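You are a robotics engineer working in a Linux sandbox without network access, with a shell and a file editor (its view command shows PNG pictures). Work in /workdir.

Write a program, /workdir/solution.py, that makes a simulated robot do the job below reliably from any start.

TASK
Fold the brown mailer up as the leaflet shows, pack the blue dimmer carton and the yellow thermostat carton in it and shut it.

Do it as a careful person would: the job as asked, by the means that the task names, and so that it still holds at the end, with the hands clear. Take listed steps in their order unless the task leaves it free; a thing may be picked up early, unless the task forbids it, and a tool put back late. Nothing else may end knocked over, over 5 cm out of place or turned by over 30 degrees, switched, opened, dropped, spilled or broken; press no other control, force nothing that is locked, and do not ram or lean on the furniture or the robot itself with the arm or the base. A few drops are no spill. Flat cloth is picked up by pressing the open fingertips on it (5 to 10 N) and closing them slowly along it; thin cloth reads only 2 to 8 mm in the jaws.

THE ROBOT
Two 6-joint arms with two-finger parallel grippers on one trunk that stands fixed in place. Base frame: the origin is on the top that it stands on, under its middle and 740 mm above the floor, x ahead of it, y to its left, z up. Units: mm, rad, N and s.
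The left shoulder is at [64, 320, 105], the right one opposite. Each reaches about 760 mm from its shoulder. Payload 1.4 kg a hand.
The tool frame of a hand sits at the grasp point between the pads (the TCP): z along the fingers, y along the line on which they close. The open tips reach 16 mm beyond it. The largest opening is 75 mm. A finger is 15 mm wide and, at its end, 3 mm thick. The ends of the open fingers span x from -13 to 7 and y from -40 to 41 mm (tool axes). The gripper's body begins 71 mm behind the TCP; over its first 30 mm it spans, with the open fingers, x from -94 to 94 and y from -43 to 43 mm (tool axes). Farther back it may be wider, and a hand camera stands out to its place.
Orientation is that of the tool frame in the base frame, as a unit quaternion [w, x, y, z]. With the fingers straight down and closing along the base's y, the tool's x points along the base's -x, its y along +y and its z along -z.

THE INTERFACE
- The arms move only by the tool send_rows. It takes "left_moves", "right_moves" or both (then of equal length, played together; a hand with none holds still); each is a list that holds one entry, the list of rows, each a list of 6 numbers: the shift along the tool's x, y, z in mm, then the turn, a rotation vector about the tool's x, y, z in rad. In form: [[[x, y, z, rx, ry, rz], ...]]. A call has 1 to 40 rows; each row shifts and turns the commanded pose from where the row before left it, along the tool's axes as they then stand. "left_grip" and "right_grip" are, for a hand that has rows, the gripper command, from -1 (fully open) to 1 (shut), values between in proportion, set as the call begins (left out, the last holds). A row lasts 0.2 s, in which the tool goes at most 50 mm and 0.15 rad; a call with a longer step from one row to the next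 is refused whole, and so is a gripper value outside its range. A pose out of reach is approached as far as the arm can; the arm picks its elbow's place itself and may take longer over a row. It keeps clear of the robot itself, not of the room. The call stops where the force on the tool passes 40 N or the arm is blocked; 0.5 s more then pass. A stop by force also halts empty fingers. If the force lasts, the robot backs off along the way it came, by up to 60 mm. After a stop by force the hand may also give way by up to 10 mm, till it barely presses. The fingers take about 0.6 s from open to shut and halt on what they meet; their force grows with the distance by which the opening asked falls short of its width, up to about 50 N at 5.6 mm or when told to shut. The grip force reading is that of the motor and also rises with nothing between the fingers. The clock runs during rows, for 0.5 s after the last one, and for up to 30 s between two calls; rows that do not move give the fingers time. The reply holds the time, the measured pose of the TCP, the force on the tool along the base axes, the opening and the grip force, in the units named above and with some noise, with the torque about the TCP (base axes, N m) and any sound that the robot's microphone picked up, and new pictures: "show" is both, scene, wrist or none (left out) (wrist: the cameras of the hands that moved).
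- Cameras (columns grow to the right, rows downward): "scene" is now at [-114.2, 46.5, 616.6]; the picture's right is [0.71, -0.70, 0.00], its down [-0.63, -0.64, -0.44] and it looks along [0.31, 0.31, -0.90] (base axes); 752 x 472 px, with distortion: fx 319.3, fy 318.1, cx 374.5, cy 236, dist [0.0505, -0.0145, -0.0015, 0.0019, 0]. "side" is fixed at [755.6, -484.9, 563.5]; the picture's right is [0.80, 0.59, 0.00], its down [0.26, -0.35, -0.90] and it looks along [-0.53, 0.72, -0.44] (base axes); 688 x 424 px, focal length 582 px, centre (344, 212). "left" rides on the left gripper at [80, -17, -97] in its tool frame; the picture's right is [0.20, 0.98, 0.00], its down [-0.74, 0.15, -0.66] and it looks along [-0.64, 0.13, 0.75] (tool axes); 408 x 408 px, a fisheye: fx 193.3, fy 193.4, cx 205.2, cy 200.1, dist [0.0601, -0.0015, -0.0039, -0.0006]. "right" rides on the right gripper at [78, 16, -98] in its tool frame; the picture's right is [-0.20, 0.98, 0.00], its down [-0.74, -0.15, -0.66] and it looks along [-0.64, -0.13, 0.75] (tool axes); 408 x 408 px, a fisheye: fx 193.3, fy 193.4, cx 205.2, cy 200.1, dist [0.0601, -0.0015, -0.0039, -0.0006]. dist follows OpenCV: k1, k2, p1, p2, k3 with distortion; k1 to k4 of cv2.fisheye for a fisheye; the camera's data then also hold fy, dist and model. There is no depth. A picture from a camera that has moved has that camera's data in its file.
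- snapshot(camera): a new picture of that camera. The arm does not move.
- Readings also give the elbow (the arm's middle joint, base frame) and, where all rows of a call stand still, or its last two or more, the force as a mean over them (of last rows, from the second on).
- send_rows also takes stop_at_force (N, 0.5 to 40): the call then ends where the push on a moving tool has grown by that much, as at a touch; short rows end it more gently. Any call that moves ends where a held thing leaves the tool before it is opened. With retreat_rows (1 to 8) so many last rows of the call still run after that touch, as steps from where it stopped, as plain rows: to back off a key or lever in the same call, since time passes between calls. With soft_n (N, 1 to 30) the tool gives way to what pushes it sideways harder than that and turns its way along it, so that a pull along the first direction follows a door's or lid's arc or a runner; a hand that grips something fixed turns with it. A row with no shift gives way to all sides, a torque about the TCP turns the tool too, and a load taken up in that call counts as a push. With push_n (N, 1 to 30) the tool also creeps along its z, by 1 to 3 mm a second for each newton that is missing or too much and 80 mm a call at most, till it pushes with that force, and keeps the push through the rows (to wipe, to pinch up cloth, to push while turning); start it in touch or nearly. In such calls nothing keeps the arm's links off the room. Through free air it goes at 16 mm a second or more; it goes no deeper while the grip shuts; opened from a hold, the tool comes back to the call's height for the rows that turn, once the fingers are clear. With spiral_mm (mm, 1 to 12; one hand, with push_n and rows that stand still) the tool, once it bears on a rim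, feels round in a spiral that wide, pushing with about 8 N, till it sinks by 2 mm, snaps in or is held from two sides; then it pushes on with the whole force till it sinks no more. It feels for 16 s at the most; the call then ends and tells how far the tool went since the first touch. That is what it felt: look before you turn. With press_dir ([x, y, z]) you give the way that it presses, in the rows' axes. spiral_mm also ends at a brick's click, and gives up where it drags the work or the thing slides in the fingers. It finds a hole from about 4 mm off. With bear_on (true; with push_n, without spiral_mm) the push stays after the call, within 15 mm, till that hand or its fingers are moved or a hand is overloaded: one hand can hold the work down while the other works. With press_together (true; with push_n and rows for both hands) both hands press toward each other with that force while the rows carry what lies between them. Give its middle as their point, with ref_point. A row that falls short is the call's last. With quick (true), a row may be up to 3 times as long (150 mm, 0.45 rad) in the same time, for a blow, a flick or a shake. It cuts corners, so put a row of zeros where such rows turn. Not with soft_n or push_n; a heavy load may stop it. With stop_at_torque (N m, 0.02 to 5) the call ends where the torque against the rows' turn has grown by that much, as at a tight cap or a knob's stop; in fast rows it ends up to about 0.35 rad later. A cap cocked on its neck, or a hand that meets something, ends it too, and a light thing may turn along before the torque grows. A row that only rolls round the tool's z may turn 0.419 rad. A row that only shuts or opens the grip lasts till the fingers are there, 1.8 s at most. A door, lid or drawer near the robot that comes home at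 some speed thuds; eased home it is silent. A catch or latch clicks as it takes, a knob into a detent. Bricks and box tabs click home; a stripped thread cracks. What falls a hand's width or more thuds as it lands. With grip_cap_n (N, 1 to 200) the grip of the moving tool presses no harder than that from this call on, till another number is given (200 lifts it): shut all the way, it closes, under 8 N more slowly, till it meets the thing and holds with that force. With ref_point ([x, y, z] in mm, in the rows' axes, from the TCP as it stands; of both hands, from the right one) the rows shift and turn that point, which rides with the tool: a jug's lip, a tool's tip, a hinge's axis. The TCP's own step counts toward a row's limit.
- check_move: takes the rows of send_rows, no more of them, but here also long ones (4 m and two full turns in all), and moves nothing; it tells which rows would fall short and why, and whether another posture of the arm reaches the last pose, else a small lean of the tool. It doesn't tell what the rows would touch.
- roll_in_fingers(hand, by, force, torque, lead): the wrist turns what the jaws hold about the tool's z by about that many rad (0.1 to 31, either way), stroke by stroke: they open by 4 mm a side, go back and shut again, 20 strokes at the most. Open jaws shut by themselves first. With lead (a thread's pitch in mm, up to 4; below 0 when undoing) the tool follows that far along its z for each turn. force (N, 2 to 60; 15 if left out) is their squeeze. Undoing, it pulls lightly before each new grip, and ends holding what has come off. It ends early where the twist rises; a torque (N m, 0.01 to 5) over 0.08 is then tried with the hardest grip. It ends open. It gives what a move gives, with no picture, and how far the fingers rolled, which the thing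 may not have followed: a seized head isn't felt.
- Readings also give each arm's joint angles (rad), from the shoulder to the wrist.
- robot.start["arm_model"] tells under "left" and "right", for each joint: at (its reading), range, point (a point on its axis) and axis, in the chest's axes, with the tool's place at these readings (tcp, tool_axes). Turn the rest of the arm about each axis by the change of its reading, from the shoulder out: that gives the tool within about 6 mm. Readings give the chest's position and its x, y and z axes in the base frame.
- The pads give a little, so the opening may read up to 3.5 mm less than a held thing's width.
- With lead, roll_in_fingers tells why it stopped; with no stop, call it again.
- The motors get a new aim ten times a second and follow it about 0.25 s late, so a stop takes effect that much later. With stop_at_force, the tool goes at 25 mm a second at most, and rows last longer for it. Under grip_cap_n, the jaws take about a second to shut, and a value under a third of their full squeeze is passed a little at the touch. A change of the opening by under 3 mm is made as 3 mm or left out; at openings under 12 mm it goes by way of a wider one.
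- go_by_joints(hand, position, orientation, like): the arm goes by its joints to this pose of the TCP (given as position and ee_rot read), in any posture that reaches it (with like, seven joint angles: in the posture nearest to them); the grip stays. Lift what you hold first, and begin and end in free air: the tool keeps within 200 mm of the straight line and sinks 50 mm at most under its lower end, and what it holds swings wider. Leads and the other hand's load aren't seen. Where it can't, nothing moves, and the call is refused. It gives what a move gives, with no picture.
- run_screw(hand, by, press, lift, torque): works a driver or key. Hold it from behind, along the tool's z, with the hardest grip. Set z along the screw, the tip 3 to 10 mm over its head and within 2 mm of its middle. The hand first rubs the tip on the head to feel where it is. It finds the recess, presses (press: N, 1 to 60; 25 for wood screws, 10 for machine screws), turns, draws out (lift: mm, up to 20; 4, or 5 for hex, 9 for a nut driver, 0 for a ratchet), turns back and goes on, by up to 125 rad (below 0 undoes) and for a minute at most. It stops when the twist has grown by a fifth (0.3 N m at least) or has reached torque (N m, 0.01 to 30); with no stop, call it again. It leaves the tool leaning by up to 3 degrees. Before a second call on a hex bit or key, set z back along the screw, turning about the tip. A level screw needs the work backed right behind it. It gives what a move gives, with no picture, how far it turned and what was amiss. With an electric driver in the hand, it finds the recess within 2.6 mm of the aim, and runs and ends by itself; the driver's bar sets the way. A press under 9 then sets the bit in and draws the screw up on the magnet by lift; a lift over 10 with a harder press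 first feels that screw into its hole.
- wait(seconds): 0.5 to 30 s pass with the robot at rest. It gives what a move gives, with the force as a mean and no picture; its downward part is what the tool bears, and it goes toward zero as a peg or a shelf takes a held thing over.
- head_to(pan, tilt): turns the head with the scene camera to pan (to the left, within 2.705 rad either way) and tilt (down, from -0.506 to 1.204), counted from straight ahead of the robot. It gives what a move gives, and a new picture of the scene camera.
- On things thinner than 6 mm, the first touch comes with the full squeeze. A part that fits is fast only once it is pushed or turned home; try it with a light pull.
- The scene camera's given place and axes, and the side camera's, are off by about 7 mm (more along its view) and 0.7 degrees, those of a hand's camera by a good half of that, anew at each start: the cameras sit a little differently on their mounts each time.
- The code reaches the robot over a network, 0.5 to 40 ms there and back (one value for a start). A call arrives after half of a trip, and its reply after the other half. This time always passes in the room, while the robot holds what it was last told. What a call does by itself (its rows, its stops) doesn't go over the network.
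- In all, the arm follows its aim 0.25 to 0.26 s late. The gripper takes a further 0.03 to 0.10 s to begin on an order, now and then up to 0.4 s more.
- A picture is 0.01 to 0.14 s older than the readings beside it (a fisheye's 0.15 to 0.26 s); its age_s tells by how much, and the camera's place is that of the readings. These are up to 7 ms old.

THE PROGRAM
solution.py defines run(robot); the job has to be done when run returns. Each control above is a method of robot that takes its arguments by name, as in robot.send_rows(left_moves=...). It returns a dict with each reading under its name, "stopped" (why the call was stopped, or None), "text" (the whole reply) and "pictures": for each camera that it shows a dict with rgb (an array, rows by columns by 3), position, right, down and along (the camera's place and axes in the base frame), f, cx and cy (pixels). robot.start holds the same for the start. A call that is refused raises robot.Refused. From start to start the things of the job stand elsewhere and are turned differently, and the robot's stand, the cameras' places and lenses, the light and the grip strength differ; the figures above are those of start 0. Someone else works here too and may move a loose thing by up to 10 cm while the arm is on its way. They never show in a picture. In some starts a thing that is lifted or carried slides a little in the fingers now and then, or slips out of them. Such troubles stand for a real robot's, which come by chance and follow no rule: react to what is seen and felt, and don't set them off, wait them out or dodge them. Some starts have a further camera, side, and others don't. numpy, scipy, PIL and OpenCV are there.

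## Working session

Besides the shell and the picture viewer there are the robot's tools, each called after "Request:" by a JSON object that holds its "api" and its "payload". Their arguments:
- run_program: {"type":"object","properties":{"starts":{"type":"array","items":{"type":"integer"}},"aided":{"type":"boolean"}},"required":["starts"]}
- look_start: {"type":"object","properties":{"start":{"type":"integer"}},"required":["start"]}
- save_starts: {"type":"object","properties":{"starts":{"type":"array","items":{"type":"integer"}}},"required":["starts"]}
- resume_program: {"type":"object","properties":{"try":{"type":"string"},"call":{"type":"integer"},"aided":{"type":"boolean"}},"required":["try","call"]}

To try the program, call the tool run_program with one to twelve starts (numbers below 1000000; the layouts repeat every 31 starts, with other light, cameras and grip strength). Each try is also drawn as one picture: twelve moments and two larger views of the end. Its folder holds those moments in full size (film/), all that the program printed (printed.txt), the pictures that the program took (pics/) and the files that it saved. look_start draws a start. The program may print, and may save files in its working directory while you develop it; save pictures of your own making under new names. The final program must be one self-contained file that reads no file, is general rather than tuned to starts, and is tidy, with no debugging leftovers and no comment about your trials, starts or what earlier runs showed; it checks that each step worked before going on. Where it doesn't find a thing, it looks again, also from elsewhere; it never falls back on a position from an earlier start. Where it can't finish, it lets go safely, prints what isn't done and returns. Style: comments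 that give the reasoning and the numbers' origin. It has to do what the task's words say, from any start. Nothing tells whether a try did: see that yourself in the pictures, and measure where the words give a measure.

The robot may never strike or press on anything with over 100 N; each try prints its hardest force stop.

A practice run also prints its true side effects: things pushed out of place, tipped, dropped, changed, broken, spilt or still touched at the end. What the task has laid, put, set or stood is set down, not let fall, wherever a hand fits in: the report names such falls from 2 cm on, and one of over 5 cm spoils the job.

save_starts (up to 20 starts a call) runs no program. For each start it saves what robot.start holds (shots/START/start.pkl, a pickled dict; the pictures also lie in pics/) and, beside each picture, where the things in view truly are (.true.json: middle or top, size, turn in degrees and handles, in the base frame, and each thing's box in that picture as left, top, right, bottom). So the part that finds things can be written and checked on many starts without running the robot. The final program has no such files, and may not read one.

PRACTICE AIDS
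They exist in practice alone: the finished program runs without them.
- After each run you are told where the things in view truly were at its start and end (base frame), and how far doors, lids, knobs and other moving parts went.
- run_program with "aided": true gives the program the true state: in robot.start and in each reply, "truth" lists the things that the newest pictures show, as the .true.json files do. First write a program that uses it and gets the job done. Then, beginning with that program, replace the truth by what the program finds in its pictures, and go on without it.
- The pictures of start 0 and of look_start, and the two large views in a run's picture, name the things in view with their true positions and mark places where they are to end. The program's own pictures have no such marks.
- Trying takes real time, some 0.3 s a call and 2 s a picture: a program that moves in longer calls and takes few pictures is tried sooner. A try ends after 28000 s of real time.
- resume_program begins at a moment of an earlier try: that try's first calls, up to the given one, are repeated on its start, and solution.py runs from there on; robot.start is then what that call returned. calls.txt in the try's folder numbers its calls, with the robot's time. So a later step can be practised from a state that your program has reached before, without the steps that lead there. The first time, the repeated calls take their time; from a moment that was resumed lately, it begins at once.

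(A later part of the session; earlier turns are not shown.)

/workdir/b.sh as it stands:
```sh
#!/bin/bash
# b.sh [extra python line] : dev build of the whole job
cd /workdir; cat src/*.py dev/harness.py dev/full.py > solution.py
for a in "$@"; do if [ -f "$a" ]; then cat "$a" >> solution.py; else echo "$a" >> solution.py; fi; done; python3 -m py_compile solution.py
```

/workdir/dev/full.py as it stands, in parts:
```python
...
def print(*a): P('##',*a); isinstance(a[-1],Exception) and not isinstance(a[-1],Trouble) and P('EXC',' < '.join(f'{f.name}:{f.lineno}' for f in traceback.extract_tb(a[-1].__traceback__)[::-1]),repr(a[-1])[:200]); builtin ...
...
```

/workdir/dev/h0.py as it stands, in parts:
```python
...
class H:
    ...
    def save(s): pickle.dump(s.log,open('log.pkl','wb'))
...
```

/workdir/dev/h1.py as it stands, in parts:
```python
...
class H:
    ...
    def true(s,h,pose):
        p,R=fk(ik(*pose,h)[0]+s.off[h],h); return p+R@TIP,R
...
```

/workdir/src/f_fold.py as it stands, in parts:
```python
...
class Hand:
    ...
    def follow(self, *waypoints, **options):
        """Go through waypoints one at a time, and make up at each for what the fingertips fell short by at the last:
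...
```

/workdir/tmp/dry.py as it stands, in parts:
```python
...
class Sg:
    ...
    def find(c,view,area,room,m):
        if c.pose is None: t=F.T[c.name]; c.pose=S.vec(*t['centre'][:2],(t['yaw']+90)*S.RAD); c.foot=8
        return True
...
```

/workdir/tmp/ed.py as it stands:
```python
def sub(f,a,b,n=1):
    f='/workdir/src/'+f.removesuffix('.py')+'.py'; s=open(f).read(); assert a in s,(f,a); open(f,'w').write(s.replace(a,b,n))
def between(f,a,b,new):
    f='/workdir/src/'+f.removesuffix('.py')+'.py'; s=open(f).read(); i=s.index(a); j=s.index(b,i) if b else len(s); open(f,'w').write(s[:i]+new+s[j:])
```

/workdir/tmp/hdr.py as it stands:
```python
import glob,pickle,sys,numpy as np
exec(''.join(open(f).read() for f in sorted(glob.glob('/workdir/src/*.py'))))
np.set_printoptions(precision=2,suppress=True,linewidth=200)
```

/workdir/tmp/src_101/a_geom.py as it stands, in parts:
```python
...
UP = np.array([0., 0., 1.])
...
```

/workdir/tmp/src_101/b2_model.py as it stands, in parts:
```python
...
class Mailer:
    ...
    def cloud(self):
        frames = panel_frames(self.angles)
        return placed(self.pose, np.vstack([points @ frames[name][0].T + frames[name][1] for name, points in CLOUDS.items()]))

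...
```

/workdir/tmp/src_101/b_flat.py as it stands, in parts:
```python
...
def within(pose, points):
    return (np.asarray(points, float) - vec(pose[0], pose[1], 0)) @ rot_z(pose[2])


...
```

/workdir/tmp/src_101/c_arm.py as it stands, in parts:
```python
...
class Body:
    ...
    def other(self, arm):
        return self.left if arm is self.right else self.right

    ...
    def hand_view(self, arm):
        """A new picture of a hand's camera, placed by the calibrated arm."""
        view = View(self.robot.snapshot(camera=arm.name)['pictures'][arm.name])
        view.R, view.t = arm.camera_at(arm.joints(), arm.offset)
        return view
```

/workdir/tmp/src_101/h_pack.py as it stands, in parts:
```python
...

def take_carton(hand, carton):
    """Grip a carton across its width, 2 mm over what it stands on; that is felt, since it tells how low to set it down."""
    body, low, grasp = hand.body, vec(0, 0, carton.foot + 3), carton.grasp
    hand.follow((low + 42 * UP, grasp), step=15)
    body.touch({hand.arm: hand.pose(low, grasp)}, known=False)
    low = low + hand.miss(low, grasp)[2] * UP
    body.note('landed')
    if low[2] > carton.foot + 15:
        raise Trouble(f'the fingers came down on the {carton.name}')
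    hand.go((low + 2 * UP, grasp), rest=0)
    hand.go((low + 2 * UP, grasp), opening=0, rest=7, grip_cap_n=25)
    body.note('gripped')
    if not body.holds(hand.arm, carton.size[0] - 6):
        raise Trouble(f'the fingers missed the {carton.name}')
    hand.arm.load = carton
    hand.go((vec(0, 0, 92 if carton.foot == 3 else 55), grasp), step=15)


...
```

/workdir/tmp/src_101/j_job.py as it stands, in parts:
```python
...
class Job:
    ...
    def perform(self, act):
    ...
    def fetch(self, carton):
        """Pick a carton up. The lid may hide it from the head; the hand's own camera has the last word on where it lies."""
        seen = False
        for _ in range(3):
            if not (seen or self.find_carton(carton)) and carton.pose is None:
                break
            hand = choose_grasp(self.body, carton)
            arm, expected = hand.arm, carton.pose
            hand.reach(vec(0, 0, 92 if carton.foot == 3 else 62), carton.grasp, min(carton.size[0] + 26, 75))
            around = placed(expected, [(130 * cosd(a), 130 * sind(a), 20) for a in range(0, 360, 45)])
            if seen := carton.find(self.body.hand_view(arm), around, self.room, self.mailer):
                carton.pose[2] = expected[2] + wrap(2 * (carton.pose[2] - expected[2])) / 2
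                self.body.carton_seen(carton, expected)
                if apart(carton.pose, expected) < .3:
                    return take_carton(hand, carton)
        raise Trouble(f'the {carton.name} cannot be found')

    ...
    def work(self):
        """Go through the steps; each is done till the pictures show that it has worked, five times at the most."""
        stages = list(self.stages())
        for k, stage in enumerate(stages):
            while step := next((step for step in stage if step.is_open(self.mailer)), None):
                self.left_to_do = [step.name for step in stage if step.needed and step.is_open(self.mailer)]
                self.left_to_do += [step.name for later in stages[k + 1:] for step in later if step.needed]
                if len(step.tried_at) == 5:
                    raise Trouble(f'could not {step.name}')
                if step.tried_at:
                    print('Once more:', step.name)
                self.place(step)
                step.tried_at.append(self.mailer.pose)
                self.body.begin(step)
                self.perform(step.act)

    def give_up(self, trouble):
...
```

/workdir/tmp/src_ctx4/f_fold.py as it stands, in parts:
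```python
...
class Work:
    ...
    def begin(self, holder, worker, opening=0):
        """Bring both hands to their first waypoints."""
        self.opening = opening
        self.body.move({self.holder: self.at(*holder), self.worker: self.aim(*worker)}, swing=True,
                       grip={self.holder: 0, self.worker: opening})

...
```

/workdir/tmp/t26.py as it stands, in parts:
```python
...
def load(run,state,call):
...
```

```bash
cd /workdir; cat src/c_arm*
```

```text
# ------------------------------------------------------------------ moving

MOST_LEAN = 20 * RAD


class Arm:
    """One arm. A `pose` is (fingertip middle, tool axes) as they truly lie in the base frame."""

    def __init__(self, name, start):
        self.name, self.side = name, 1 if name == 'right' else -1
        self.shoulder = vec(60, -300 * self.side, 105)
        self.offset = np.zeros(9)              # true less read: six joint angles, the shoulder's place
        self.load = None                       # the carton that it holds
        self.astray = False                    # whether its command is only roughly known
        self.read(start)
        self.command = self.reading
        view = View(start['pictures'][name])
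        p, R = self.reading
        self.given_mount = self.mount = (R.T @ view.R, R.T @ (view.t - p))

    def read(self, reply):
        if self.name + '_position' in reply:
            self.reading = (vec(*reply[self.name + '_position']), from_quat(reply[self.name + '_ee_rot']))
            self.force = vec(*reply.get(self.name + '_mean force', reply[self.name + '_wrist_force']))
            self.opening, self.posture = reply[self.name + '_gripper_width'], reply[self.name + '_joint angles']

    def joints(self, read=None):
        return inverse(*(read or self.reading), self.shoulder)[0]

    def true_tcp(self, q, offset):
        return forward(q + offset[:6], self.shoulder + offset[6:])

    def pose_at(self, q):
        p, R = self.true_tcp(q, self.offset)
        return p + R @ TIP, R

    def pose(self):
        return self.pose_at(self.joints())

    def aim(self):
        return self.pose_at(self.joints(self.command))

    def solve(self, pose):
        """The joint readings that put the hand at a pose, and their room (rad) to each of the limits;
        200 mm between the hand and the robot's body count as one radian."""
        p, R = pose[0] - pose[1] @ TIP, pose[1]
        q, stretch = inverse(p, R, self.shoulder + self.offset[6:])
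        q = q - self.offset[:6]
        return q, np.r_[stretch, self.joint_rooms(q)]

    def nearest(self, pose):
        """The joint readings for a pose. Where the joints lack room for it, the fingertips keep their place and
        the hand leans as little as will do; that lean (rad) is given too."""
        point, R = pose
        lean, tight = np.zeros(3), False
        for _ in range(7):
            q, rooms = self.solve((point, rot(lean) @ R))
            if rooms.min() > .02 or np.linalg.norm(lean) > MOST_LEAN:
                break
            tight = tight | (rooms <= .02)
            slopes = vec(*(self.solve((point, rot(lean + e) @ R))[1] - rooms for e in np.eye(3) * .01)).T[tight] / .01
            step = np.linalg.solve(slopes.T @ slopes + 1e-3 * np.eye(3), slopes.T @ np.maximum(.03 - rooms[tight], 0))
            lean += step * min(1, .12 / (np.linalg.norm(step) + 1e-9))
        return q, np.linalg.norm(lean) if rooms.min() > .02 else np.inf

    def joint_rooms(self, q):
        out = 20 + np.sin(np.cumsum(q[1:4])) @ (264, 252, 74)           # right over the shoulder, the wrist would swing the arm round
        return np.r_[np.minimum(q - JOINT_LOW, JOINT_HIGH - q), body_gap(q, self.shoulder) / 200, (out - 36) / 200]

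    def balls(self, q=None, opening=None):
        q = self.joints() if q is None else q
        balls = arm_balls(q + self.offset[:6], self.shoulder + self.offset[6:], self.opening if opening is None else opening)
        return np.vstack([balls, [*balls[:4, :3].mean(0), 40]]) if self.load else balls

    def room(self, poses):
        return min(self.solve(pose)[1].min() for pose in poses)

    def loaded(self, pose, force):
        """The pose to command so that the fingertips, at `pose`, press with `force` (N). The joints are
        springs; across the fingers the hand gives 5 mm for each newton, far too much to leave out."""
        q = self.solve(pose)[0]
        tip = self.pose_at(q)[0]
        torque = np.array([(self.pose_at(q + e)[0] - tip) @ force for e in np.eye(6) * 1e-4]) / 1e-4
        bend = torque / JOINT_STIFFNESS
        # An arm that stays much over 100 mm behind its command counts as blocked.
        return self.pose_at(q + bend * min(1, 85 / (np.linalg.norm(self.pose_at(q + bend)[0] - tip) + 1e-9)))

    def camera_at(self, q, offset):
        p, R = self.true_tcp(q, offset)
        return R @ self.mount[0], p + R @ self.mount[1]


def parked(arm, ahead, aside):
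    return vec(ahead, -arm.side * aside, 110), tool(10, -arm.side * 30, 180)


def as_balls(things):
    return np.pad(np.vstack([thing.cloud() for thing in things]), ((0, 0), (0, 1)))


def too_long(a, b):
    return np.linalg.norm(b[0] - a[0]) > 48 or np.linalg.norm(rotvec(a[1].T @ b[1])) > .145


def part_way(a, b, u):
    return a[0] + (b[0] - a[0]) * u, a[1] @ rot(rotvec(a[1].T @ b[1]) * u)


def find_route(arm, first, last, opening, obstacles):
    """Joint angles that lead from first to last clear of the table and of the obstacles (balls), or None.
    The way keeps 20 mm from everything, but for its ends, which may lie nearer."""
    def clearance(q):
        balls = arm.balls(q, opening)
        return min(gap_between(balls, obstacles), (balls[:, 2] - balls[:, 3]).min() - 3), balls[0, :3]

    ends = [clearance(first), clearance(last)]
    cramped = min(arm.joint_rooms(first).min() - .01, 0)                  # an arm that was stopped at a limit has to get away from it

    def free(a, b):
        steps = np.linspace(0, 1, int(abs(b - a).max() / .05) + 3)[1:]
        for u in steps[np.argsort(abs(steps - .5))]:
            q = a + (b - a) * u
            gap, tip = clearance(q)
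            need = min(20, *(least - 3 + .25 * np.linalg.norm(tip - end) for least, end in ends))
            room = cramped if abs(q - first).max() < .3 else 0
            if gap < need or arm.joint_rooms(q).min() < room or q[2] < .4:       # under 0.4 the elbow is about to straighten
                return False
        return True

    # Two trees grow from the ends, at random and ever wider, till they meet.
    random, trees = np.random.default_rng(0), ([[first]], [[last]])
    if free(first, last):
        return [last]
    for k in range(400):
        own, other = trees[k % 2], trees[1 - k % 2]
        q = first + (last - first) * random.random() + random.normal(size=6) * min(.15 + k / 200, .7) * vec(1, 1, 1, 1, .6, .6)
        way = min(own, key=lambda way: abs(way[-1] - q).max())
        q = np.clip(way[-1] + (q - way[-1]) * min(1, .5 / abs(q - way[-1]).max()), JOINT_LOW + .05, JOINT_HIGH - .05)
        if free(way[-1], q):
            own.append(way + [q])
            for rest in sorted(other, key=lambda way: abs(way[-1] - q).max())[:2]:
                if free(q, rest[-1]):
                    way = (own[-1] + rest[::-1])[::1 - k % 2 * 2]
                    short = [first]
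                    while len(way) > 1:
                        way = way[next((i for i in range(len(way) - 1, 1, -1) if free(way[0], way[i])), 1):]
                        short.append(way[0])
                    return short[1:]
    return None


class Body:
    """Both arms and the cameras. `things` are what they have to keep clear of; each gives a cloud() of points."""

    rehearses = False

    def __init__(self, robot):
        self.robot, self.things, self.clicks = robot, [], 0
        self.head_shift = np.zeros(6)          # how the head's camera sits off on its mount
        self.last_look = None                  # is called once, when the hands have travelled and are about to touch
        self.left, self.right = self.arms = [Arm(name, robot.start) for name in ('left', 'right')]

    def take(self, reply):
        for arm in self.arms:
            arm.read(reply)
        self.clicks += (reply.get('heard') or '').count('click')
        return reply

    def other(self, arm):
        return self.left if arm is self.right else self.right

    def balls(self):
        return np.vstack([arm.balls() for arm in self.arms])

    def wait(self, seconds):
        self.take(self.robot.wait(seconds=seconds))

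    def move(self, paths, step=25, rest=1, grip=None, **options):
        """Take each arm of `paths` straight through its poses, at `step` mm a row, then stand for `rest` rows."""
        check, self.last_look = self.last_look, None
        if check:
            check()
        paths = {arm: list(p) if isinstance(p, list) else [p] for arm, p in paths.items()}
        legs = max(1, *map(len, paths.values()))
        paths = {arm: ([arm.aim()] + p + (p[-1:] or [arm.aim()]) * legs) for arm, p in paths.items()}
        track = {arm: [] for arm in paths}
        for k in range(legs):
            n = max(max(np.linalg.norm(p[k + 1][0] - p[k][0]) / step,
                        np.linalg.norm(rotvec(p[k][1].T @ p[k + 1][1])) / .11) for p in paths.values())
            for arm, p in paths.items():
                for u in np.linspace(0, 1, max(1, int(np.ceil(n))) + 1)[1:]:
                    q, lean = arm.nearest(part_way(p[k], p[k + 1], u))
                    if lean > MOST_LEAN and (u == 1 or not track[arm]):
                        raise Trouble(f'the {arm.name} hand cannot reach {p[k + 1][0].round()}')
                    track[arm].append(q if lean <= MOST_LEAN else track[arm][-1])
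        self.send(track, rest, grip or {}, options)

    def travel(self, arm, pose, opening):
        """Take an arm through free air to a pose, round whatever is in the way. An opening of None keeps the grip."""
        q, (goal, lean) = arm.joints(arm.command), arm.nearest(pose)
        things, balls = as_balls(self.things), arm.balls()
        apart_now = (cdist(things[:, :3], balls[:, :3]) - balls[:, 3]).min(1) > 25
        for heeded in (things, things[apart_now]):                       # if need be, it may brush what it already stands against
            obstacles = np.vstack([self.other(arm).balls() + (0, 0, 0, 12), heeded])
            if route := lean < MOST_LEAN and find_route(arm, q, goal, max(opening or 0, arm.opening), obstacles):
                break
        else:
            raise Trouble(f'the {arm.name} hand has no way to {pose[0].round()}')
        track = []
        for corner in route:
            fine = q + (corner - q) * np.linspace(0, 1, 9)[:, None]
            ends = [forward(angles, arm.shoulder) for angles in fine]
            rows = 8 * max(max(np.linalg.norm(b - a) / 30, np.linalg.norm(rotvec(A.T @ B)) / .12)
                           for (a, A), (b, B) in zip(ends, ends[1:]))
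            track += list(q + (corner - q) * np.linspace(0, 1, int(rows) + 2)[1:, None])
            q = corner
        self.send({arm: track}, 1, {} if opening is None else {arm: opening}, {})

    def send(self, track, rest, grip, options):
        for arm, width in grip.items():
            options[arm.name + '_grip'] = float(np.clip(1 - width / 37.5, -1, 1))
        # Near the shoulder's axis, or with the wrist bent square, a short row swings the joints far, and on its straight way
        # they would run into their limits. Such a row is split up along the joints' own way.
        rows, angles = [], np.stack([[arm.joints(arm.command), *track[arm]] for arm in track], 1)
        for a, b in zip(angles, angles[1:]):
            swing = abs(b - a).max()
            rows += list(np.linspace(a, b, int(swing / .15) + 2)[1:]) if swing > .4 else [b]
        rows += rows[-1:] * rest
        self.play({arm: [forward(row[k], arm.shoulder) for row in rows] for k, arm in enumerate(track)}, options)

    def anchor(self, arm):
        """Rows count on from the commanded pose, which a stop leaves up to 20 mm and 6 degrees from the one that is read.
        Only go_by_joints sets it outright."""
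        with suppress(self.robot.Refused):
            reply = self.robot.go_by_joints(hand=arm.name, position=arm.command[0].tolist(),
                                            orientation=to_quat(arm.command[1]).tolist(), like=list(arm.posture))
            arm.astray = bool(self.take(reply)['stopped'])

    def play(self, track, options, tries=5):
        """Send poses, as the arms read them, as rows."""
        if not tries:
            raise Trouble('a hand does not get on')
        for arm in track:
            if arm.astray:
                self.anchor(arm)
        track, k = {arm: [arm.command] + poses for arm, poses in track.items()}, 1
        while k < len(next(iter(track.values()))):
            if any(too_long(*poses[k - 1:k + 1]) for poses in track.values()):
                for poses in track.values():
                    poses.insert(k, part_way(*poses[k - 1:k + 1], .5))
            else:
                k += 1
        for first in range(1, k, 40):
            for arm, poses in track.items():
                rows = []
                for p, R in poses[first:first + 40]:
                    p0, R0 = arm.command
                    rows.append(np.r_[R0.T @ (p - p0), rotvec(R0.T @ R)].round(6).tolist())
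                    arm.command = (p, R)
                options[arm.name + '_moves'] = [rows]
            try:
                reply = self.take(self.robot.send_rows(**options))
            except self.robot.Refused as refusal:
                reply = {'stopped': str(refusal)}
            if reply['stopped']:
                meant = {arm: track.get(arm) or [arm.command] * k for arm in self.arms}
                for arm in self.arms:                                     # a stop unloads both arms
                    arm.command, arm.astray = arm.reading, True
                # Card that slides between the fingers counts as lost, though it is meant to slide: take up the push and go on.
                slid = re.search(r'row (\d+).*left the tool', reply['stopped'])
                if not slid or any(arm.load for arm in self.arms):
                    raise Trouble(reply['stopped'])
                row = min(first + int(slid[1]) - 1, k - 1)
                return self.play({arm: [part_way(arm.reading, poses[row], u) for u in (.3, .6, .85)] + poses[row:]
                                  for arm, poses in meant.items()}, options, tries - 1)
            if 'out of reach' in reply['text']:                           # a row that only grazes a limit is left out
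                short = re.search(r'row (\d+): .*short by ([\d.]+) mm', reply['text'])
                row = first + int(short[1]) - 1 if short else k
                for arm, poses in track.items():
                    arm.command, arm.astray = poses[row - 1] if short else arm.reading, True
                if not short or float(short[2]) > 15:
                    raise Trouble('a hand fell short of its way')
                return self.play({arm: poses[row + 2:] for arm, poses in track.items()}, options, tries - 1)

    def holds(self, arm, least=.8):
        """Shut jaws read 0 when they are empty, and 1.9 on one layer of card."""
        return arm.opening > least

    def where(self, arm, expected):
        return arm.pose()[0]

    def touch(self, poses, known=True):
        """Lower hands till they bear on what should lie right under them at `poses`. Where its height is known, correct
        the arms' heights by it: pictures fix the height only to 4 mm, more than the card is thick."""
        def lowered(by):
            return {arm: (p - by * UP, R) for arm, (p, R) in poses.items()}

        self.move(lowered(-8), step=12, rest=0)
        for depth in (10, 16):
            self.move(lowered(depth), step=5, rest=2)
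            # A free hand rests within 2 mm of its aim; 4.5 mm above it, it presses with about 5 N.
            landed = [arm for arm in poses if arm.pose()[0][2] - arm.aim()[0][2] > 4.5]
            if len(landed) == len(poses):
                break
        for arm in landed if known else ():
            arm.offset[8] -= arm.pose()[0][2] - poses[arm][0][2]
        return landed

    def head_view(self, pan=0):
        """A new picture of the head's camera, nearly as far down as it looks."""
        reply = self.take(self.robot.head_to(pan=float(pan), tilt=1.15))
        view = View(reply['pictures']['scene'], np.vstack([self.balls(), MAST, FEET]))
        view.R, view.t = remounted(view.given, self.head_shift)
        return view

    def hand_view(self, arm):
        """A new picture of a hand's camera, placed by the calibrated arm."""
        view = View(self.robot.snapshot(camera=arm.name)['pictures'][arm.name])
        view.R, view.t = arm.camera_at(arm.joints(), arm.offset)
        return view
```

```bash
cd /workdir; python3 -c "
from PIL import Image
ims=[Image.open('runs/101_start177/pics/'+n).convert('RGB') for n in ('498_right.png','549_right.png','496_scene.png')]
W=Image.new('RGB',(1632,816+0))
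W.paste(ims[0].resize((816,816)),(0,0));W.paste(ims[1].resize((816,816)),(816,0))
W.save('tmp/a.png')
ims[2].resize((1504,944)).save('tmp/b.png')
"; grep -n "call 4[6-7][0-9]\|call 5[0-2]" runs/101_start177/out.txt | cut -c1-200; grep -n "t10[78][0-9]\|t117[0-9]\|t118" runs/101_start177/printed.txt | cut -c1-260 | head -30
```

```text
(no output)
```

View /workdir/tmp/a.png

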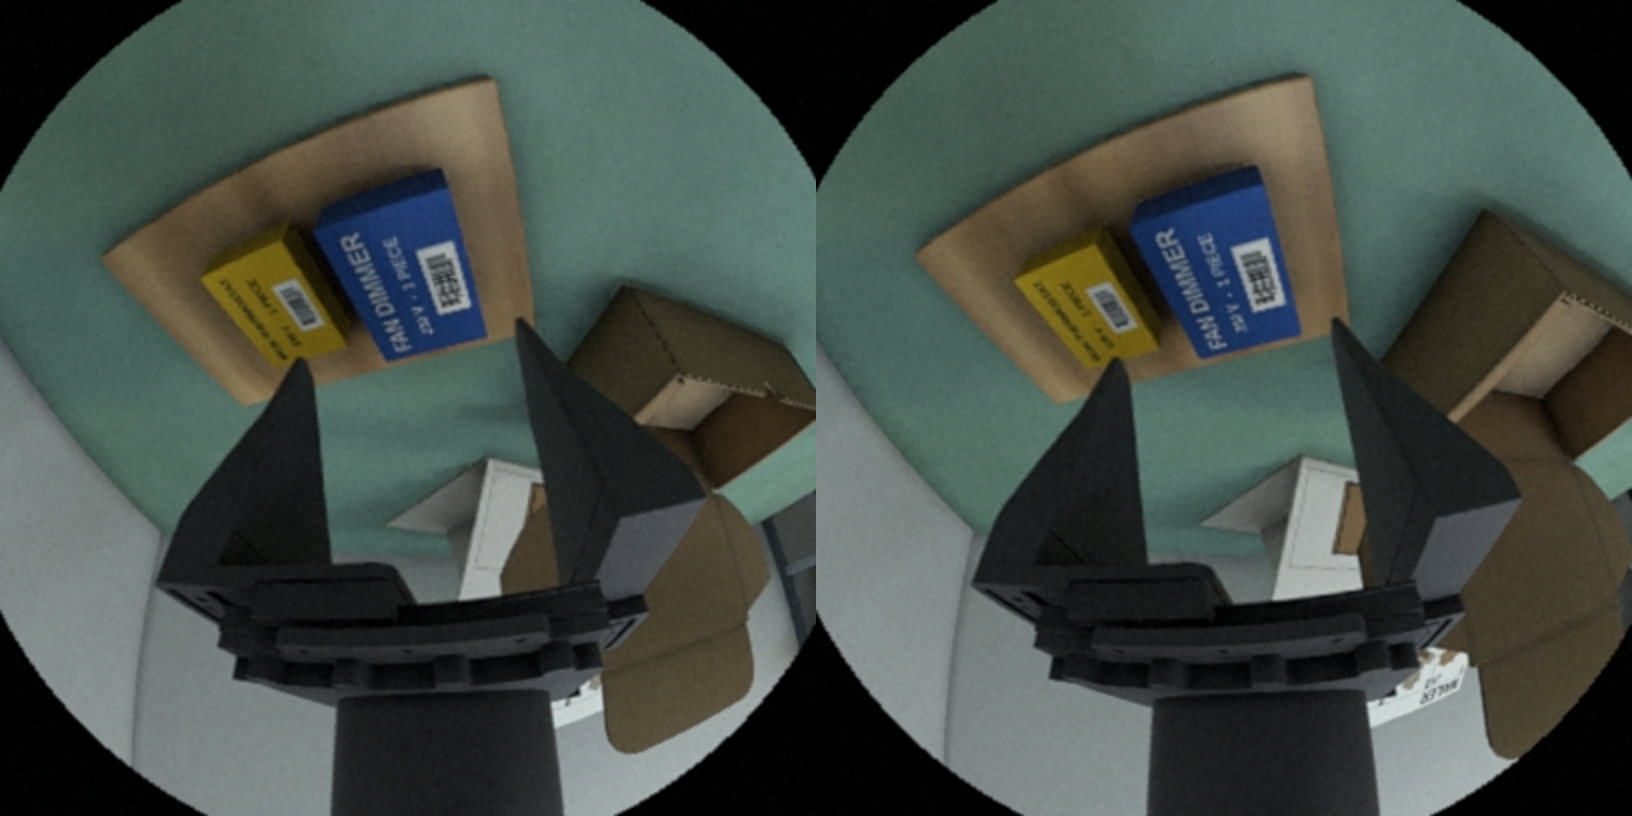

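```bash
cd /workdir; cat src/b4_room* | sed -n 70,131p; ls shots | head -50 | tr '\n' ' '; python3 - <<'E'
import json,glob,numpy as np
f=sorted(glob.glob('shots/0/**/*.true.json',recursive=True))
print(f[:3]); print(json.dumps(json.load(open(f[0])))[:1500])
E
```

```text
    def on_board(self, point):
        return any(cv2.pointPolygonTest(cv2.convexHull(np.float32(patch[:, :2])), tuple(map(float, point[:2])), True) > 0
                   for patch in self.patches)


def find_blank(views):
    """The flat blank, from the picture that shows it best."""
    found = []
    for view in views:
        blank = Mailer((200, 0, 0))
        Sighting(view, blank.cloud(), 420, 6).shift(blank, range(0, 360, 4))
        sighting = Sighting(view, blank.cloud(), 50, 2)
        sighting.refine(blank, {}, (4, 3, 2, 1.5))
        doubt, shown = sighting.doubt(blank)
        found.append((shown - 5 * doubt, blank))
    score, blank = max(found, key=lambda pair: pair[0])
    return blank if score > .4 else None


class Carton:
    """A carton: its size as it lies (across, along, high), its pose with Y along it, and the height that it lies at."""

    def __init__(self, colour, name, size, berth):
        self.colour, self.name, self.berth = colour, f'{colour} {name} carton', berth
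        self.flat = self.size = vec(*size)
        self.pose, self.foot, self.grasp, self.packed = None, 0, None, False

    def cloud(self):
        box = np.mgrid[-.5:.5:4j, -.5:.5:5j, 0:1:2j].reshape(3, -1).T
        return np.zeros((0, 3)) if self.pose is None else placed(self.pose, box * self.size + self.foot * UP)

    def lies_in(self, mailer):
        return self.pose is not None and (abs(within(mailer.pose, self.pose * (1, 1, 0))[:2]) < (68, 36)).all()

    def find(self, view, area, room, mailer):
        """Look for the carton within an area, and tell whether it was found."""
        front_wall = placed(mailer.pose, [on_panel(mailer.angles, 'front', x, y) for x, y in PANELS['front'][3]])
        plan = Plan(view, area, 0, 4, 20)
        for patch in patches(plan.filled(getattr(plan, self.colour), 12) & plan.covered(area), 35)[:3]:
            middle = plan.points[patch].mean(0)
            near = Plan(view, [middle], 90, 1, 20)
            # The print is white, and in places runs nearly from edge to edge.
            mask = near.covered(*(near.points[part] for part in patches(near.filled(getattr(near, self.colour), 8), 300)[:1]))
            known = near.seen & (mask | ~(near.behind(view.balls) | near.covered(front_wall)))
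            foot = 3 if (abs(within(mailer.pose, middle)[:2]) < (93, 59)).all() else 8 * room.on_board(middle)
            fits = []
            for size in (self.flat, self.flat[::-1]):             # it may have been knocked on to its side
                corners = np.mgrid[-.5:.5:2j, -.5:.5:2j, 0:1:2j].reshape(3, -1).T * size + foot * UP

                def wrong(x):
                    drawn = near.covered(placed((x[0], x[1], x[2] / 40), corners))
                    return ((drawn != mask) & known).sum() / drawn.sum() + .25 * (drawn & ~known).sum() / drawn.sum()

                x = min((vec(*middle[:2], yaw * 40) for yaw in np.arange(0, np.pi, .2)), key=wrong)
                fit = minimize(wrong, x, method='Nelder-Mead', options={'initial_simplex': x + np.eye(4, 3) * 8, 'xatol': .3})
                fits.append((fit.fun + .06 * len(fits), fit.x / (1, 1, 40), size))
            misfit, pose, size = min(fits, key=lambda fit: fit[0])
            if misfit < .3:
                self.pose, self.size, self.foot = pose, size, foot
                return True
        return False
0 1 10 11 12 13 14 15 16 17 18 19 2 20 21 22 23 24 25 26 27 28 29 3 30 4 5 6 7 8 9 ['shots/0/pics/000_left.true.json', 'shots/0/pics/000_right.true.json', 'shots/0/pics/000_scene.true.json']
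{"time_s": 0.0, "things": [{"name": "brown mailer", "centre": [206.0, 159.0, 2.0], "size": [186.0, 118.0, 3.0], "yaw": 79.0, "tilt": 0, "foot_top_z": [0.0, 3.0], "box": [-28, 122, 12, 194]}, {"name": "blue dimmer carton", "centre": [198.0, 539.0, 19.0], "size": [75.0, 50.0, 22.0], "yaw": -170.0, "tilt": 0, "foot_top_z": [8.0, 30.0], "box": [98, 169, 147, 228]}, {"name": "brown mailer inside", "top": [202.0, 159.0, 3.0], "size": [142.0, 91.0], "yaw": 79.0}, {"name": "yellow thermostat carton", "centre": [213.0, 451.0, 17.0], "size": [62.0, 42.0, 18.0], "yaw": -170.0, "tilt": 0, "foot_top_z": [8.0, 26.0], "box": [50, 169, 90, 213]}, {"name": "order board", "centre": [205.0, 497.0, 4.0], "size": [130.0, 190.0, 8.0], "yaw": -170.0, "tilt": 0, "foot_top_z": [0.0, 8.0], "box": [37, 136, 167, 232]}, {"name": "brown mailer right inner wall", "centre": [244.0, 349.0, 2.0], "handles": [[249.0, 372.0, 2.0]], "moves": "turns", "axis": [0.98, -0.2, 0.0], "pivot": [238.0, 318.0, 2.0], "now": 0.0, "shut_open": [90.0, 0.0], "box": [16, 151, 53, 215]}, {"name": "brown mailer right lid wing", "centre": [50.0, 298.0, 2.0], "handles": [[43.0, 322.0, 2.0]], "moves": "turns", "axis": [0.98, -0.2, 0.0], "pivot": [48.0, 274.0, 2.0], "now": 0.0, "shut_open": [90.0, 0.0], "box": [-17, 45, 18, 111]}, {"name": "brown mailer right back ear", "centre": [141.0, 290.0, 2.0], "handles": [[149.0, 310.0, 2.0]], "moves": "turns", "axis": [0.98, -0.2, 0.0], "pivot": [134.0, 265.0, 2.0], "now": 0.0, "shut_open": 
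```

```bash
cd /workdir; python3 - <<'E'
import json,glob,numpy as np
for s in range(31):
    th={}
    for f in glob.glob(f'shots/{s}/**/*.true.json',recursive=True):
        for t in json.load(open(f))['things']: th[t['name']]=t
    b,y=th.get('blue dimmer carton'),th.get('yellow thermostat carton')
    if not (b and y): print(s,'?'); continue
    a=np.radians(b['yaw']); d=np.array(y['centre'][:2])-b['centre'][:2]
    along=d@[np.cos(a),np.sin(a)]; across=d@[-np.sin(a),np.cos(a)]
    print(s, 'along %.0f across %.0f gap %.0f dyaw %.0f'%(along,across,abs(across)-46,y['yaw']-b['yaw']))
E
grep -n -i "carton" runs/101_start177/out.txt | head -5 | cut -c1-200; ls runs/101_start177; grep -i "carton" runs/101_start177/*.txt | grep -i "true\|start\|moved" | head | cut -c1-300
```

```text
0 along 1 across 89 gap 43 dyaw 0
1 along 0 across 90 gap 44 dyaw 0
2 along 0 across 89 gap 43 dyaw 0
3 along 0 across 90 gap 44 dyaw 0
4 along 0 across 89 gap 43 dyaw 0
5 along 0 across 90 gap 44 dyaw 0
6 along -1 across 90 gap 44 dyaw 0
7 along 0 across 90 gap 44 dyaw 0
8 along -0 across 90 gap 44 dyaw 0
9 along 1 across 90 gap 44 dyaw 0
10 along -1 across 90 gap 44 dyaw 0
11 along 1 across 90 gap 44 dyaw 0
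12 along -0 across 90 gap 44 dyaw 0
13 along -1 across 90 gap 44 dyaw 0
14 along -0 across 89 gap 43 dyaw 0
15 along 1 across 90 gap 44 dyaw 0
16 along -0 across 90 gap 44 dyaw 0
17 along -1 across 90 gap 44 dyaw 0
18 along 1 across 90 gap 44 dyaw 0
19 along 0 across 90 gap 44 dyaw 0
20 along 0 across 90 gap 44 dyaw 0
21 along 0 across 90 gap 44 dyaw 0
22 along -1 across 90 gap 44 dyaw 0
23 along -0 across 90 gap 44 dyaw 0
24 along -1 across 90 gap 44 dyaw 0
25 along -0 across 90 gap 44 dyaw 0
26 along 0 across 89 gap 43 dyaw 0
27 along 0 across 90 gap 44 dyaw 0
28 along 1 across 90 gap 44 dyaw 0
29 along 0 across 90 gap 44 dyaw 0
30 along 1 across 91 gap 45 dyaw 0
88:   plan pack the blue dimmer carton: here 0.40 cpu180
89:== 461 t1070 pack the blue dimmer carton #1
90:   carton blue [ 243.9 -170.5] 301 foot8 w50.0 vs head [-2.3 -0.7  7.1] [-0.1 -1.5]
91:## Backing off: the fingers came down on the blue dimmer carton
93:## Once more: pack the blue dimmer carton
calls.txt
film
film.png
log.pkl
out.txt
pics
printed.txt
solution.py
state112.pkl
state160.pkl
state190.pkl
state232.pkl
state271.pkl
state317.pkl
state359.pkl
state373.pkl
state423.pkl
state461.pkl
state472.pkl
state492.pkl
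state512.pkl
state531.pkl
state559.pkl
state598.pkl
state605.pkl
state627.pkl
runs/101_start177/out.txt:   plan pack the blue dimmer carton: here 0.40 cpu180
runs/101_start177/out.txt:== 461 t1070 pack the blue dimmer carton #1
runs/101_start177/out.txt:   carton blue [ 243.9 -170.5] 301 foot8 w50.0 vs head [-2.3 -0.7  7.1] [-0.1 -1.5]
runs/101_start177/out.txt:## Backing off: the fingers came down on the blue dimmer carton
runs/101_start177/out.txt:## Once more: pack the blue dimmer carton
runs/101_start177/out.txt:   plan pack the blue dimmer carton: here 0.40 cpu184
runs/101_start177/out.txt:== 472 t1088 pack the blue dimmer carton #2
runs/101_start177/out.txt:   carton blue [ 244.1 -170.9] 300 foot8 w50.0 vs head [-2.6 -0.8  6.9] [ 0.1 -1.9]
runs/101_start177/out.txt:## Backing off: the fingers came down on the blue dimmer carton
runs/101_start177/out.txt:## Once more: pack the blue dimmer carton
```

```bash
cd /workdir; cat tmp/lg.py | head -40; python3 - <<'E'
import pickle
L=pickle.load(open('runs/101_start177/log.pkl','rb'))
print(type(L), len(L)); 
e=L[10]; print(type(e)); print({k:(str(v)[:100]) for k,v in e.items()} if isinstance(e,dict) else str(e)[:1500])
E
```

```text
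# lg.py RUN a b : readings of calls a..b in mailer axes, with the true hinges
import sys,pickle,glob,os,re; sys.path.insert(0,'/workdir'); os.chdir('/workdir/tmp')
from solution import *
import builtins; print=builtins.print
d=(glob.glob(f'../runs/{sys.argv[1]}') or sorted(glob.glob(f'../runs/{sys.argv[1]}*')))[-1]; log=pickle.load(open(d+'/log.pkl','rb')); a,b=int(sys.argv[2]),int(sys.argv[3]); M=None; H={}; last={}
st=pickle.load(open('../shots/0/start.pkl','rb')); arms={n:Arm(n,st) for n in('left','right')}
f=lambda v:','.join(f'{x:.0f}' for x in v).replace('-0,','0,')
for e in log:
    r=e['reply']
    for t in r.get('truth') or []:
        if t['name']=='brown mailer': M=vec(*t['centre'][:2],t['yaw']*RAD); H['M']=f"{f(t['centre'][:2])},{t['yaw']:.0f}"+(f" tilt{t['tilt']}" if t['tilt']>1 else '')
        elif 'now' in t: H[''.join(w[0] for w in t['name'].split()[2:])]=f"{t['now']:.0f}".replace('-0','0')
    for A in arms.values(): A.read(r)
    if a<=e['n']<=b:
        s=f"{e['n']} t{r.get('t',0):.0f} {'' if e['name']=='send_rows' else e['name'][:4]}"
        for n,A in arms.items():
            A.command,A.offset,_=e['cmd'][n]; p=A.pose()[0]; fr=M if M is not None else np.zeros(3)
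            t=f" | {n[0]} {f(within(fr,p))} e{f(rot_z(-fr[2])@(p-A.aim()[0]))} F{f(rot_z(-fr[2])@A.force)} w{A.opening:.0f}"+(f" g{r[n+'_gripper_force']:.0f}" if r.get(n+'_gripper_force',0)>2 and A.opening>.8 else '')
            key=np.r_[p,A.opening,A.aim()[0],r.get(n+'_gripper_force',0)/3]
            if (abs(p[1])<330 or p[2]<100) and (n not in last or abs(key-last[n]).max()>2): s+=t; last[n]=key
        ch={k:v for k,v in H.items() if last.get(k,'0')!=v}; last.update(ch)
        print(s,'|',' '.join(f'{k}={v}' for k,v in ch.items()),r.get('heard') or '',(r.get('stopped') or '')[:50])
<class 'list'> 636
<class 'dict'>
{'n': '10', 'name': 'snapshot', 'tag': '', 'args': "{'camera': 'left'}", 'reply': "{'stopped': None, 'text': 'taken', 'taken': '', 'truth': [{'name': 'brown mailer', 'centre': [154.0,", 'cmd': "{'left': ((array([212.08181076,  43.07718453,  83.85640646]), array([[-0.65334356,  0.57291292,  0.4"}
```

```bash
cd /workdir; cat > tmp/cm.py <<'E'
import pickle,sys,numpy as np
for d in sys.argv[1:]:
    L=pickle.load(open(d+'/log.pkl','rb')); last={}; out=[]
    for e in L:
        if 'pack' in e['tag'] and len(sys.argv)>2: break
        for t in e['reply'].get('truth') or []:
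            if t['name'] in ('blue dimmer carton','yellow thermostat carton','order board'):
                v=np.r_[t['centre'],t['yaw']]
                if t['name'] not in last or abs(v-last[t['name']]).max()>3:
                    if t['name'] in last or len(sys.argv)==2: out.append(f"{e['n']} {e['tag'][:22]} {t['name'][:5]} {v}")
                    last[t['name']]=v
    print(d, *out[:14], sep='\n   ')
E
python3 tmp/cm.py runs/101_start177; python3 tmp/cm.py runs/101_start{201,263,294,208,270,188,164,167,171,183}
```

```text
runs/101_start177
   0  blue  [ 244. -169.   19. -150.]
   0  yello [ 290. -246.   17. -150.]
   0  order [ 266. -206.    4. -150.]
   222 fold the right ears in yello [ 269. -224.   17. -149.]
   498 pack the blue dimmer c yello [ 273. -224.   17. -150.]
   518 pack the blue dimmer c yello [ 276. -228.   17. -150.]
   521 pack the blue dimmer c blue  [ 245. -170.   59. -149.]
   522 pack the blue dimmer c blue  [ 239.   11.  103. -180.]
   524 pack the blue dimmer c blue  [ 247.   13.   90. -180.]
   525 pack the blue dimmer c blue  [ 249.   12.   43. -180.]
   526 pack the blue dimmer c blue  [ 252.   13.   18. -179.]
   527 pack the blue dimmer c blue  [ 253.   13.   14. -179.]
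   537 pack the yellow thermo yello [ 282. -226.   17. -149.]
   537 pack the yellow thermo order [ 273. -204.    4. -149.]
runs/101_start201
   156 raise the front wall blue  [ 395.  121.   19. -132.]
   156 raise the front wall yello [ 461.   61.   17. -132.]
   254 crease the left side w order [ 427.   92.    4. -132.]
runs/101_start263
runs/101_start294
   135 raise the front wall blue  [ 389.  111.   19. -128.]
   135 raise the front wall yello [ 459.   55.   17. -129.]
   157 fold the left ears in order [ 422.   85.    4. -129.]
runs/101_start208
runs/101_start270
runs/101_start188
runs/101_start164
runs/101_start167
runs/101_start171
runs/101_start183
```

```bash
cd /workdir; grep -n "class Hand" -A62 src/f_fold*; grep -n "def within" -A6 src/*; python3 -c "
from PIL import Image
ims=[Image.open('runs/101_start170/pics/'+n).convert('RGB') for n in ('567_left.png','576_left.png')]
W=Image.new('RGB',(1224,612))
W.paste(ims[0].resize((612,612)),(0,0));W.paste(ims[1].resize((612,612)),(612,0))
W.save('tmp/a.png')"
```

```text
71:class Hand:
72-    """One hand at the mailer. Steps are written in mailer axes; side = -1 mirrors them in X.
73-    A waypoint is (point, attitude) or (point, attitude, force). The point is that of the trailing fingertip.
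74-    An attitude is (tilt, toward, camera, pitch): the first three as for tool(), and by the pitch the
75-    fingertips swing away from the camera's side. Where toward is None, or the attitude is given as the tool's axes,
76-    the point lies midway between the fingertips."""
77-
78-    def __init__(self, body, arm, mailer, side):
79-        self.body, self.arm, self.mailer, self.side, self.opening = body, arm, mailer, side, 0
80-
81-    def partner(self):
82-        return Hand(self.body, self.body.other(self.arm), self.mailer, self.side)
83-
84-    def axes(self):
85-        return rot_z(self.mailer.pose[2]) @ np.diag([self.side, 1, 1])
86-
87-    def pose(self, point, attitude, force=None):
88-        R = attitude
89-        if isinstance(attitude, tuple):
90-            tilt, toward, camera, pitch = attitude
91-            R = tool(tilt, toward or 0, camera) @ rot([0, -pitch * RAD, 0])
92-            if toward is not None:
93-                point = point + R[:, 1] * np.sign(R[:2, 1] @ (cosd(toward), sind(toward))) * self.opening / 2
94-        pose = placed(self.mailer.pose, [0, 0, 0]) + self.axes() @ point, self.axes() @ R * (1, self.side, 1)
95-        return pose if force is None else self.arm.loaded(pose, self.axes() @ force)
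96-
97-    def miss(self, point, attitude):
98-        """From a waypoint to where the fingertips are, in mailer axes."""
99-        expected = self.pose(point, attitude)[0]
100-        return self.axes().T @ (self.body.where(self.arm, expected) - expected)
101-
102-    def go(self, *waypoints, opening=None, **options):
103-        if opening is not None:
104-            self.opening, options['grip'] = opening, {self.arm: opening}
105-        self.body.move({self.arm: [self.pose(*w) for w in waypoints]}, **options)
106-
107-    def follow(self, *waypoints, **options):
108-        """Go through waypoints one at a time, and make up at each for what the fingertips fell short by at the last:
109-        the creases' forces are known only roughly, and the arm is soft. One that is missed by far is tried once more."""
110-        lag = np.zeros(3)
111-        for point, attitude, *force in waypoints:
112-            for _ in range(2):
113-                self.go((point + lag, attitude, *force), **options)
114-                miss = self.miss(point, attitude)
115-                lag -= .8 * miss
116-                lag *= min(1, 30 / (np.linalg.norm(lag) + 1e-9))
117-                if np.linalg.norm(miss) < 9:
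118-                    break
119-        return lag
120-
121-    def reach(self, point, attitude, opening=0):
122-        self.opening = opening or 0
123-        self.body.travel(self.arm, self.pose(point, attitude), opening)
124-
125-    def touch(self, point, attitude, known=True):
126-        self.body.touch({self.arm: self.pose(point, attitude)}, known)
127-
128-    def bear(self, point, attitude, force):
129-        """Set the fingertips on the card from right above and press on it."""
130-        self.go((point + 8 * UP, attitude), step=15, rest=0)
131-        self.go((point, attitude), (point, attitude, force), step=7)
132-
133-    def grip(self, point, attitude, what):
src/b_flat.py:36:def within(pose, points):
src/b_flat.py-37-    return (np.asarray(points, float) - vec(pose[0], pose[1], 0)) @ rot_z(pose[2])
src/b_flat.py-38-
src/b_flat.py-39-
src/b_flat.py-40-def redness(view):
src/b_flat.py-41-    """log(R/G): above 0.1 on card, below -0.06 on the green top, whatever the shade."""
src/b_flat.py-42-    return np.log((view.smooth[..., 0] + 6) / (view.smooth[..., 1] + 6))
```

View /workdir/tmp/a.png

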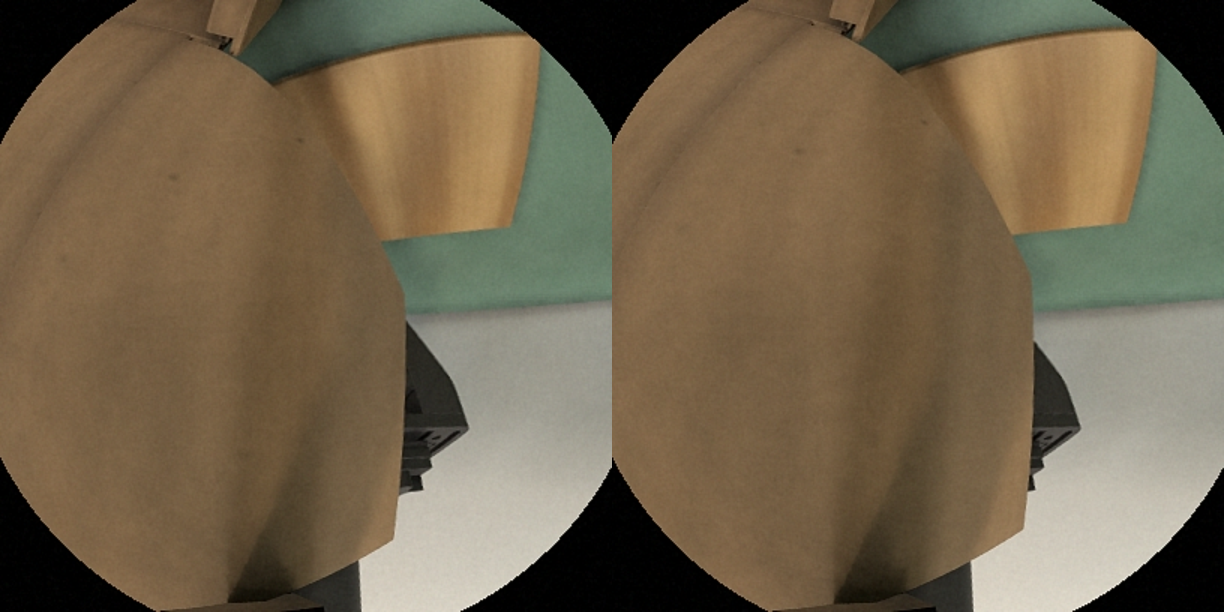

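```bash
cd /workdir; python3 - <<'E'
import sys; sys.path.insert(0,'/workdir/tmp')
from ed import *
sub('j_job','''            if seen := carton.find(self.body.hand_view(arm), around, self.room, self.mailer):
''','''            view = self.body.hand_view(arm)
            if seen := carton.find(view, around, self.room, self.mailer):
''')
sub('j_job','''                    return take_carton(hand, carton)
''','''                    near = [other for other in self.cartons if other is not carton and other.find(view, around, self.room, self.mailer)]
                    return take_carton(hand, carton, near)
''')
sub('h_pack','''def take_carton(hand, carton):
''','''def take_carton(hand, carton, neighbours):
''')
sub('h_pack','''    hand.follow((low + 42 * UP, grasp), step=15)
''','''    # Where another carton lies close beside it, the finger, 3 mm thick, goes down the middle of the gap.
    beside = min((abs(x) for other in neighbours for x, y, _ in within(carton.pose, other.cloud()) if abs(y) < 25), default=np.inf)
    opening = np.clip(beside + carton.size[0] / 2 - 3, carton.size[0] + 8, hand.opening)
    hand.follow((low + 42 * UP, grasp), step=15, opening=opening)
''')
sub('j_job','five times at the most','eight times at the most')
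sub('j_job','len(step.tried_at) == 5','len(step.tried_at) == 8')
sub('j_job','''                self.body.begin(step)
                self.perform(step.act)
''','''                if not step.done(self.mailer):                           # the looks from its new place may have shown that it is
                    self.body.begin(step)
                    self.perform(step.act)
''')
E
./b.sh >/dev/null; export OMP_NUM_THREADS=1 OPENBLAS_NUM_THREADS=1; (python3 tmp/dry.py 0 | grep "##\|EXC\|calls") & (python3 tmp/dry.py 22 | grep "##\|EXC\|calls"); wait; cat tmp/t27.py | head -40
```

```text
######## 0
## The mailer is folded, packed and shut.
calls 405 t 907.7 cpu 16 10:53:35
######## 22
## The mailer is folded, packed and shut.
calls 442 t 974.9999999999994 cpu 55 10:54:15
exec(open('/workdir/tmp/hdr.py').read())
def job_at(run,state,call):
    S=pickle.load(open(f'runs/{run}/state{state}.pkl','rb')); L=pickle.load(open(f'runs/{run}/log.pkl','rb'))
    class R: start=L[0]['reply']
    j=Job(R); b=j.body; b.note=lambda *a:None; Rehearsal.note=lambda *a:None
    for e in L[:call+1]: b.take(e['reply'])
    for a in b.arms: a.command,a.offset,a.mount=L[call]['cmd'][a.name]
    m=Mailer((0,0,0)); vars(m).update(S['m']); r=Room.__new__(Room); vars(r).update(S['room']); j.room=r
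    for c,v in zip(j.cartons,S['cartons']): vars(c).update(v)
    j.know(m); return j
def picture(j,poses,name='tmp/a.png'):
    im=np.full((700,800,3),255,np.uint8); px=lambda p:(int(400-p[1]*.8),int(560-p[0]*.8))
    cv2.polylines(im,[np.array([px(p) for p in j.room.outline])],True,(0,160,0))
    for p in j.room.points: cv2.circle(im,px(p),1,(0,0,255) if p[2]>20 else (150,150,150),-1)
    for c in j.cartons:
        for p in c.cloud(): cv2.circle(im,px(p),2,(255,0,0),-1)
    for p in POSTS: cv2.circle(im,px(p),int(p[3]*.8),(0,0,0),1)
    for k,pose in enumerate(poses):
        m=j.mailer.copy(); m.pose=pose
        for p in m.cloud(): cv2.circle(im,px(p),2,[(0,128,255),(200,0,200),(128,128,0),(0,0,0)][k%4],-1 if p[2]>8 else 1)
    cv2.imwrite(name,im)
if __name__=='__main__':
    j=job_at('097_start139',134,154); j.mailer.angles['front']=82; j.mailer.pose=vec(282,-137,174*RAD); j.know(j.mailer)
    goal=vec(205,-80,-100*RAD); way=j.way_to(goal); print(way)
    picture(j,[j.mailer.pose,between(j.mailer.pose,goal,.5),goal])
    for w in way: print(w*[1,1,1/RAD])
    c=[j.mailer.pose]+way; picture(j,[between(a,b,u) for a,b in zip(c,c[1:]) for u in (.25,.5,.75,1)])
```

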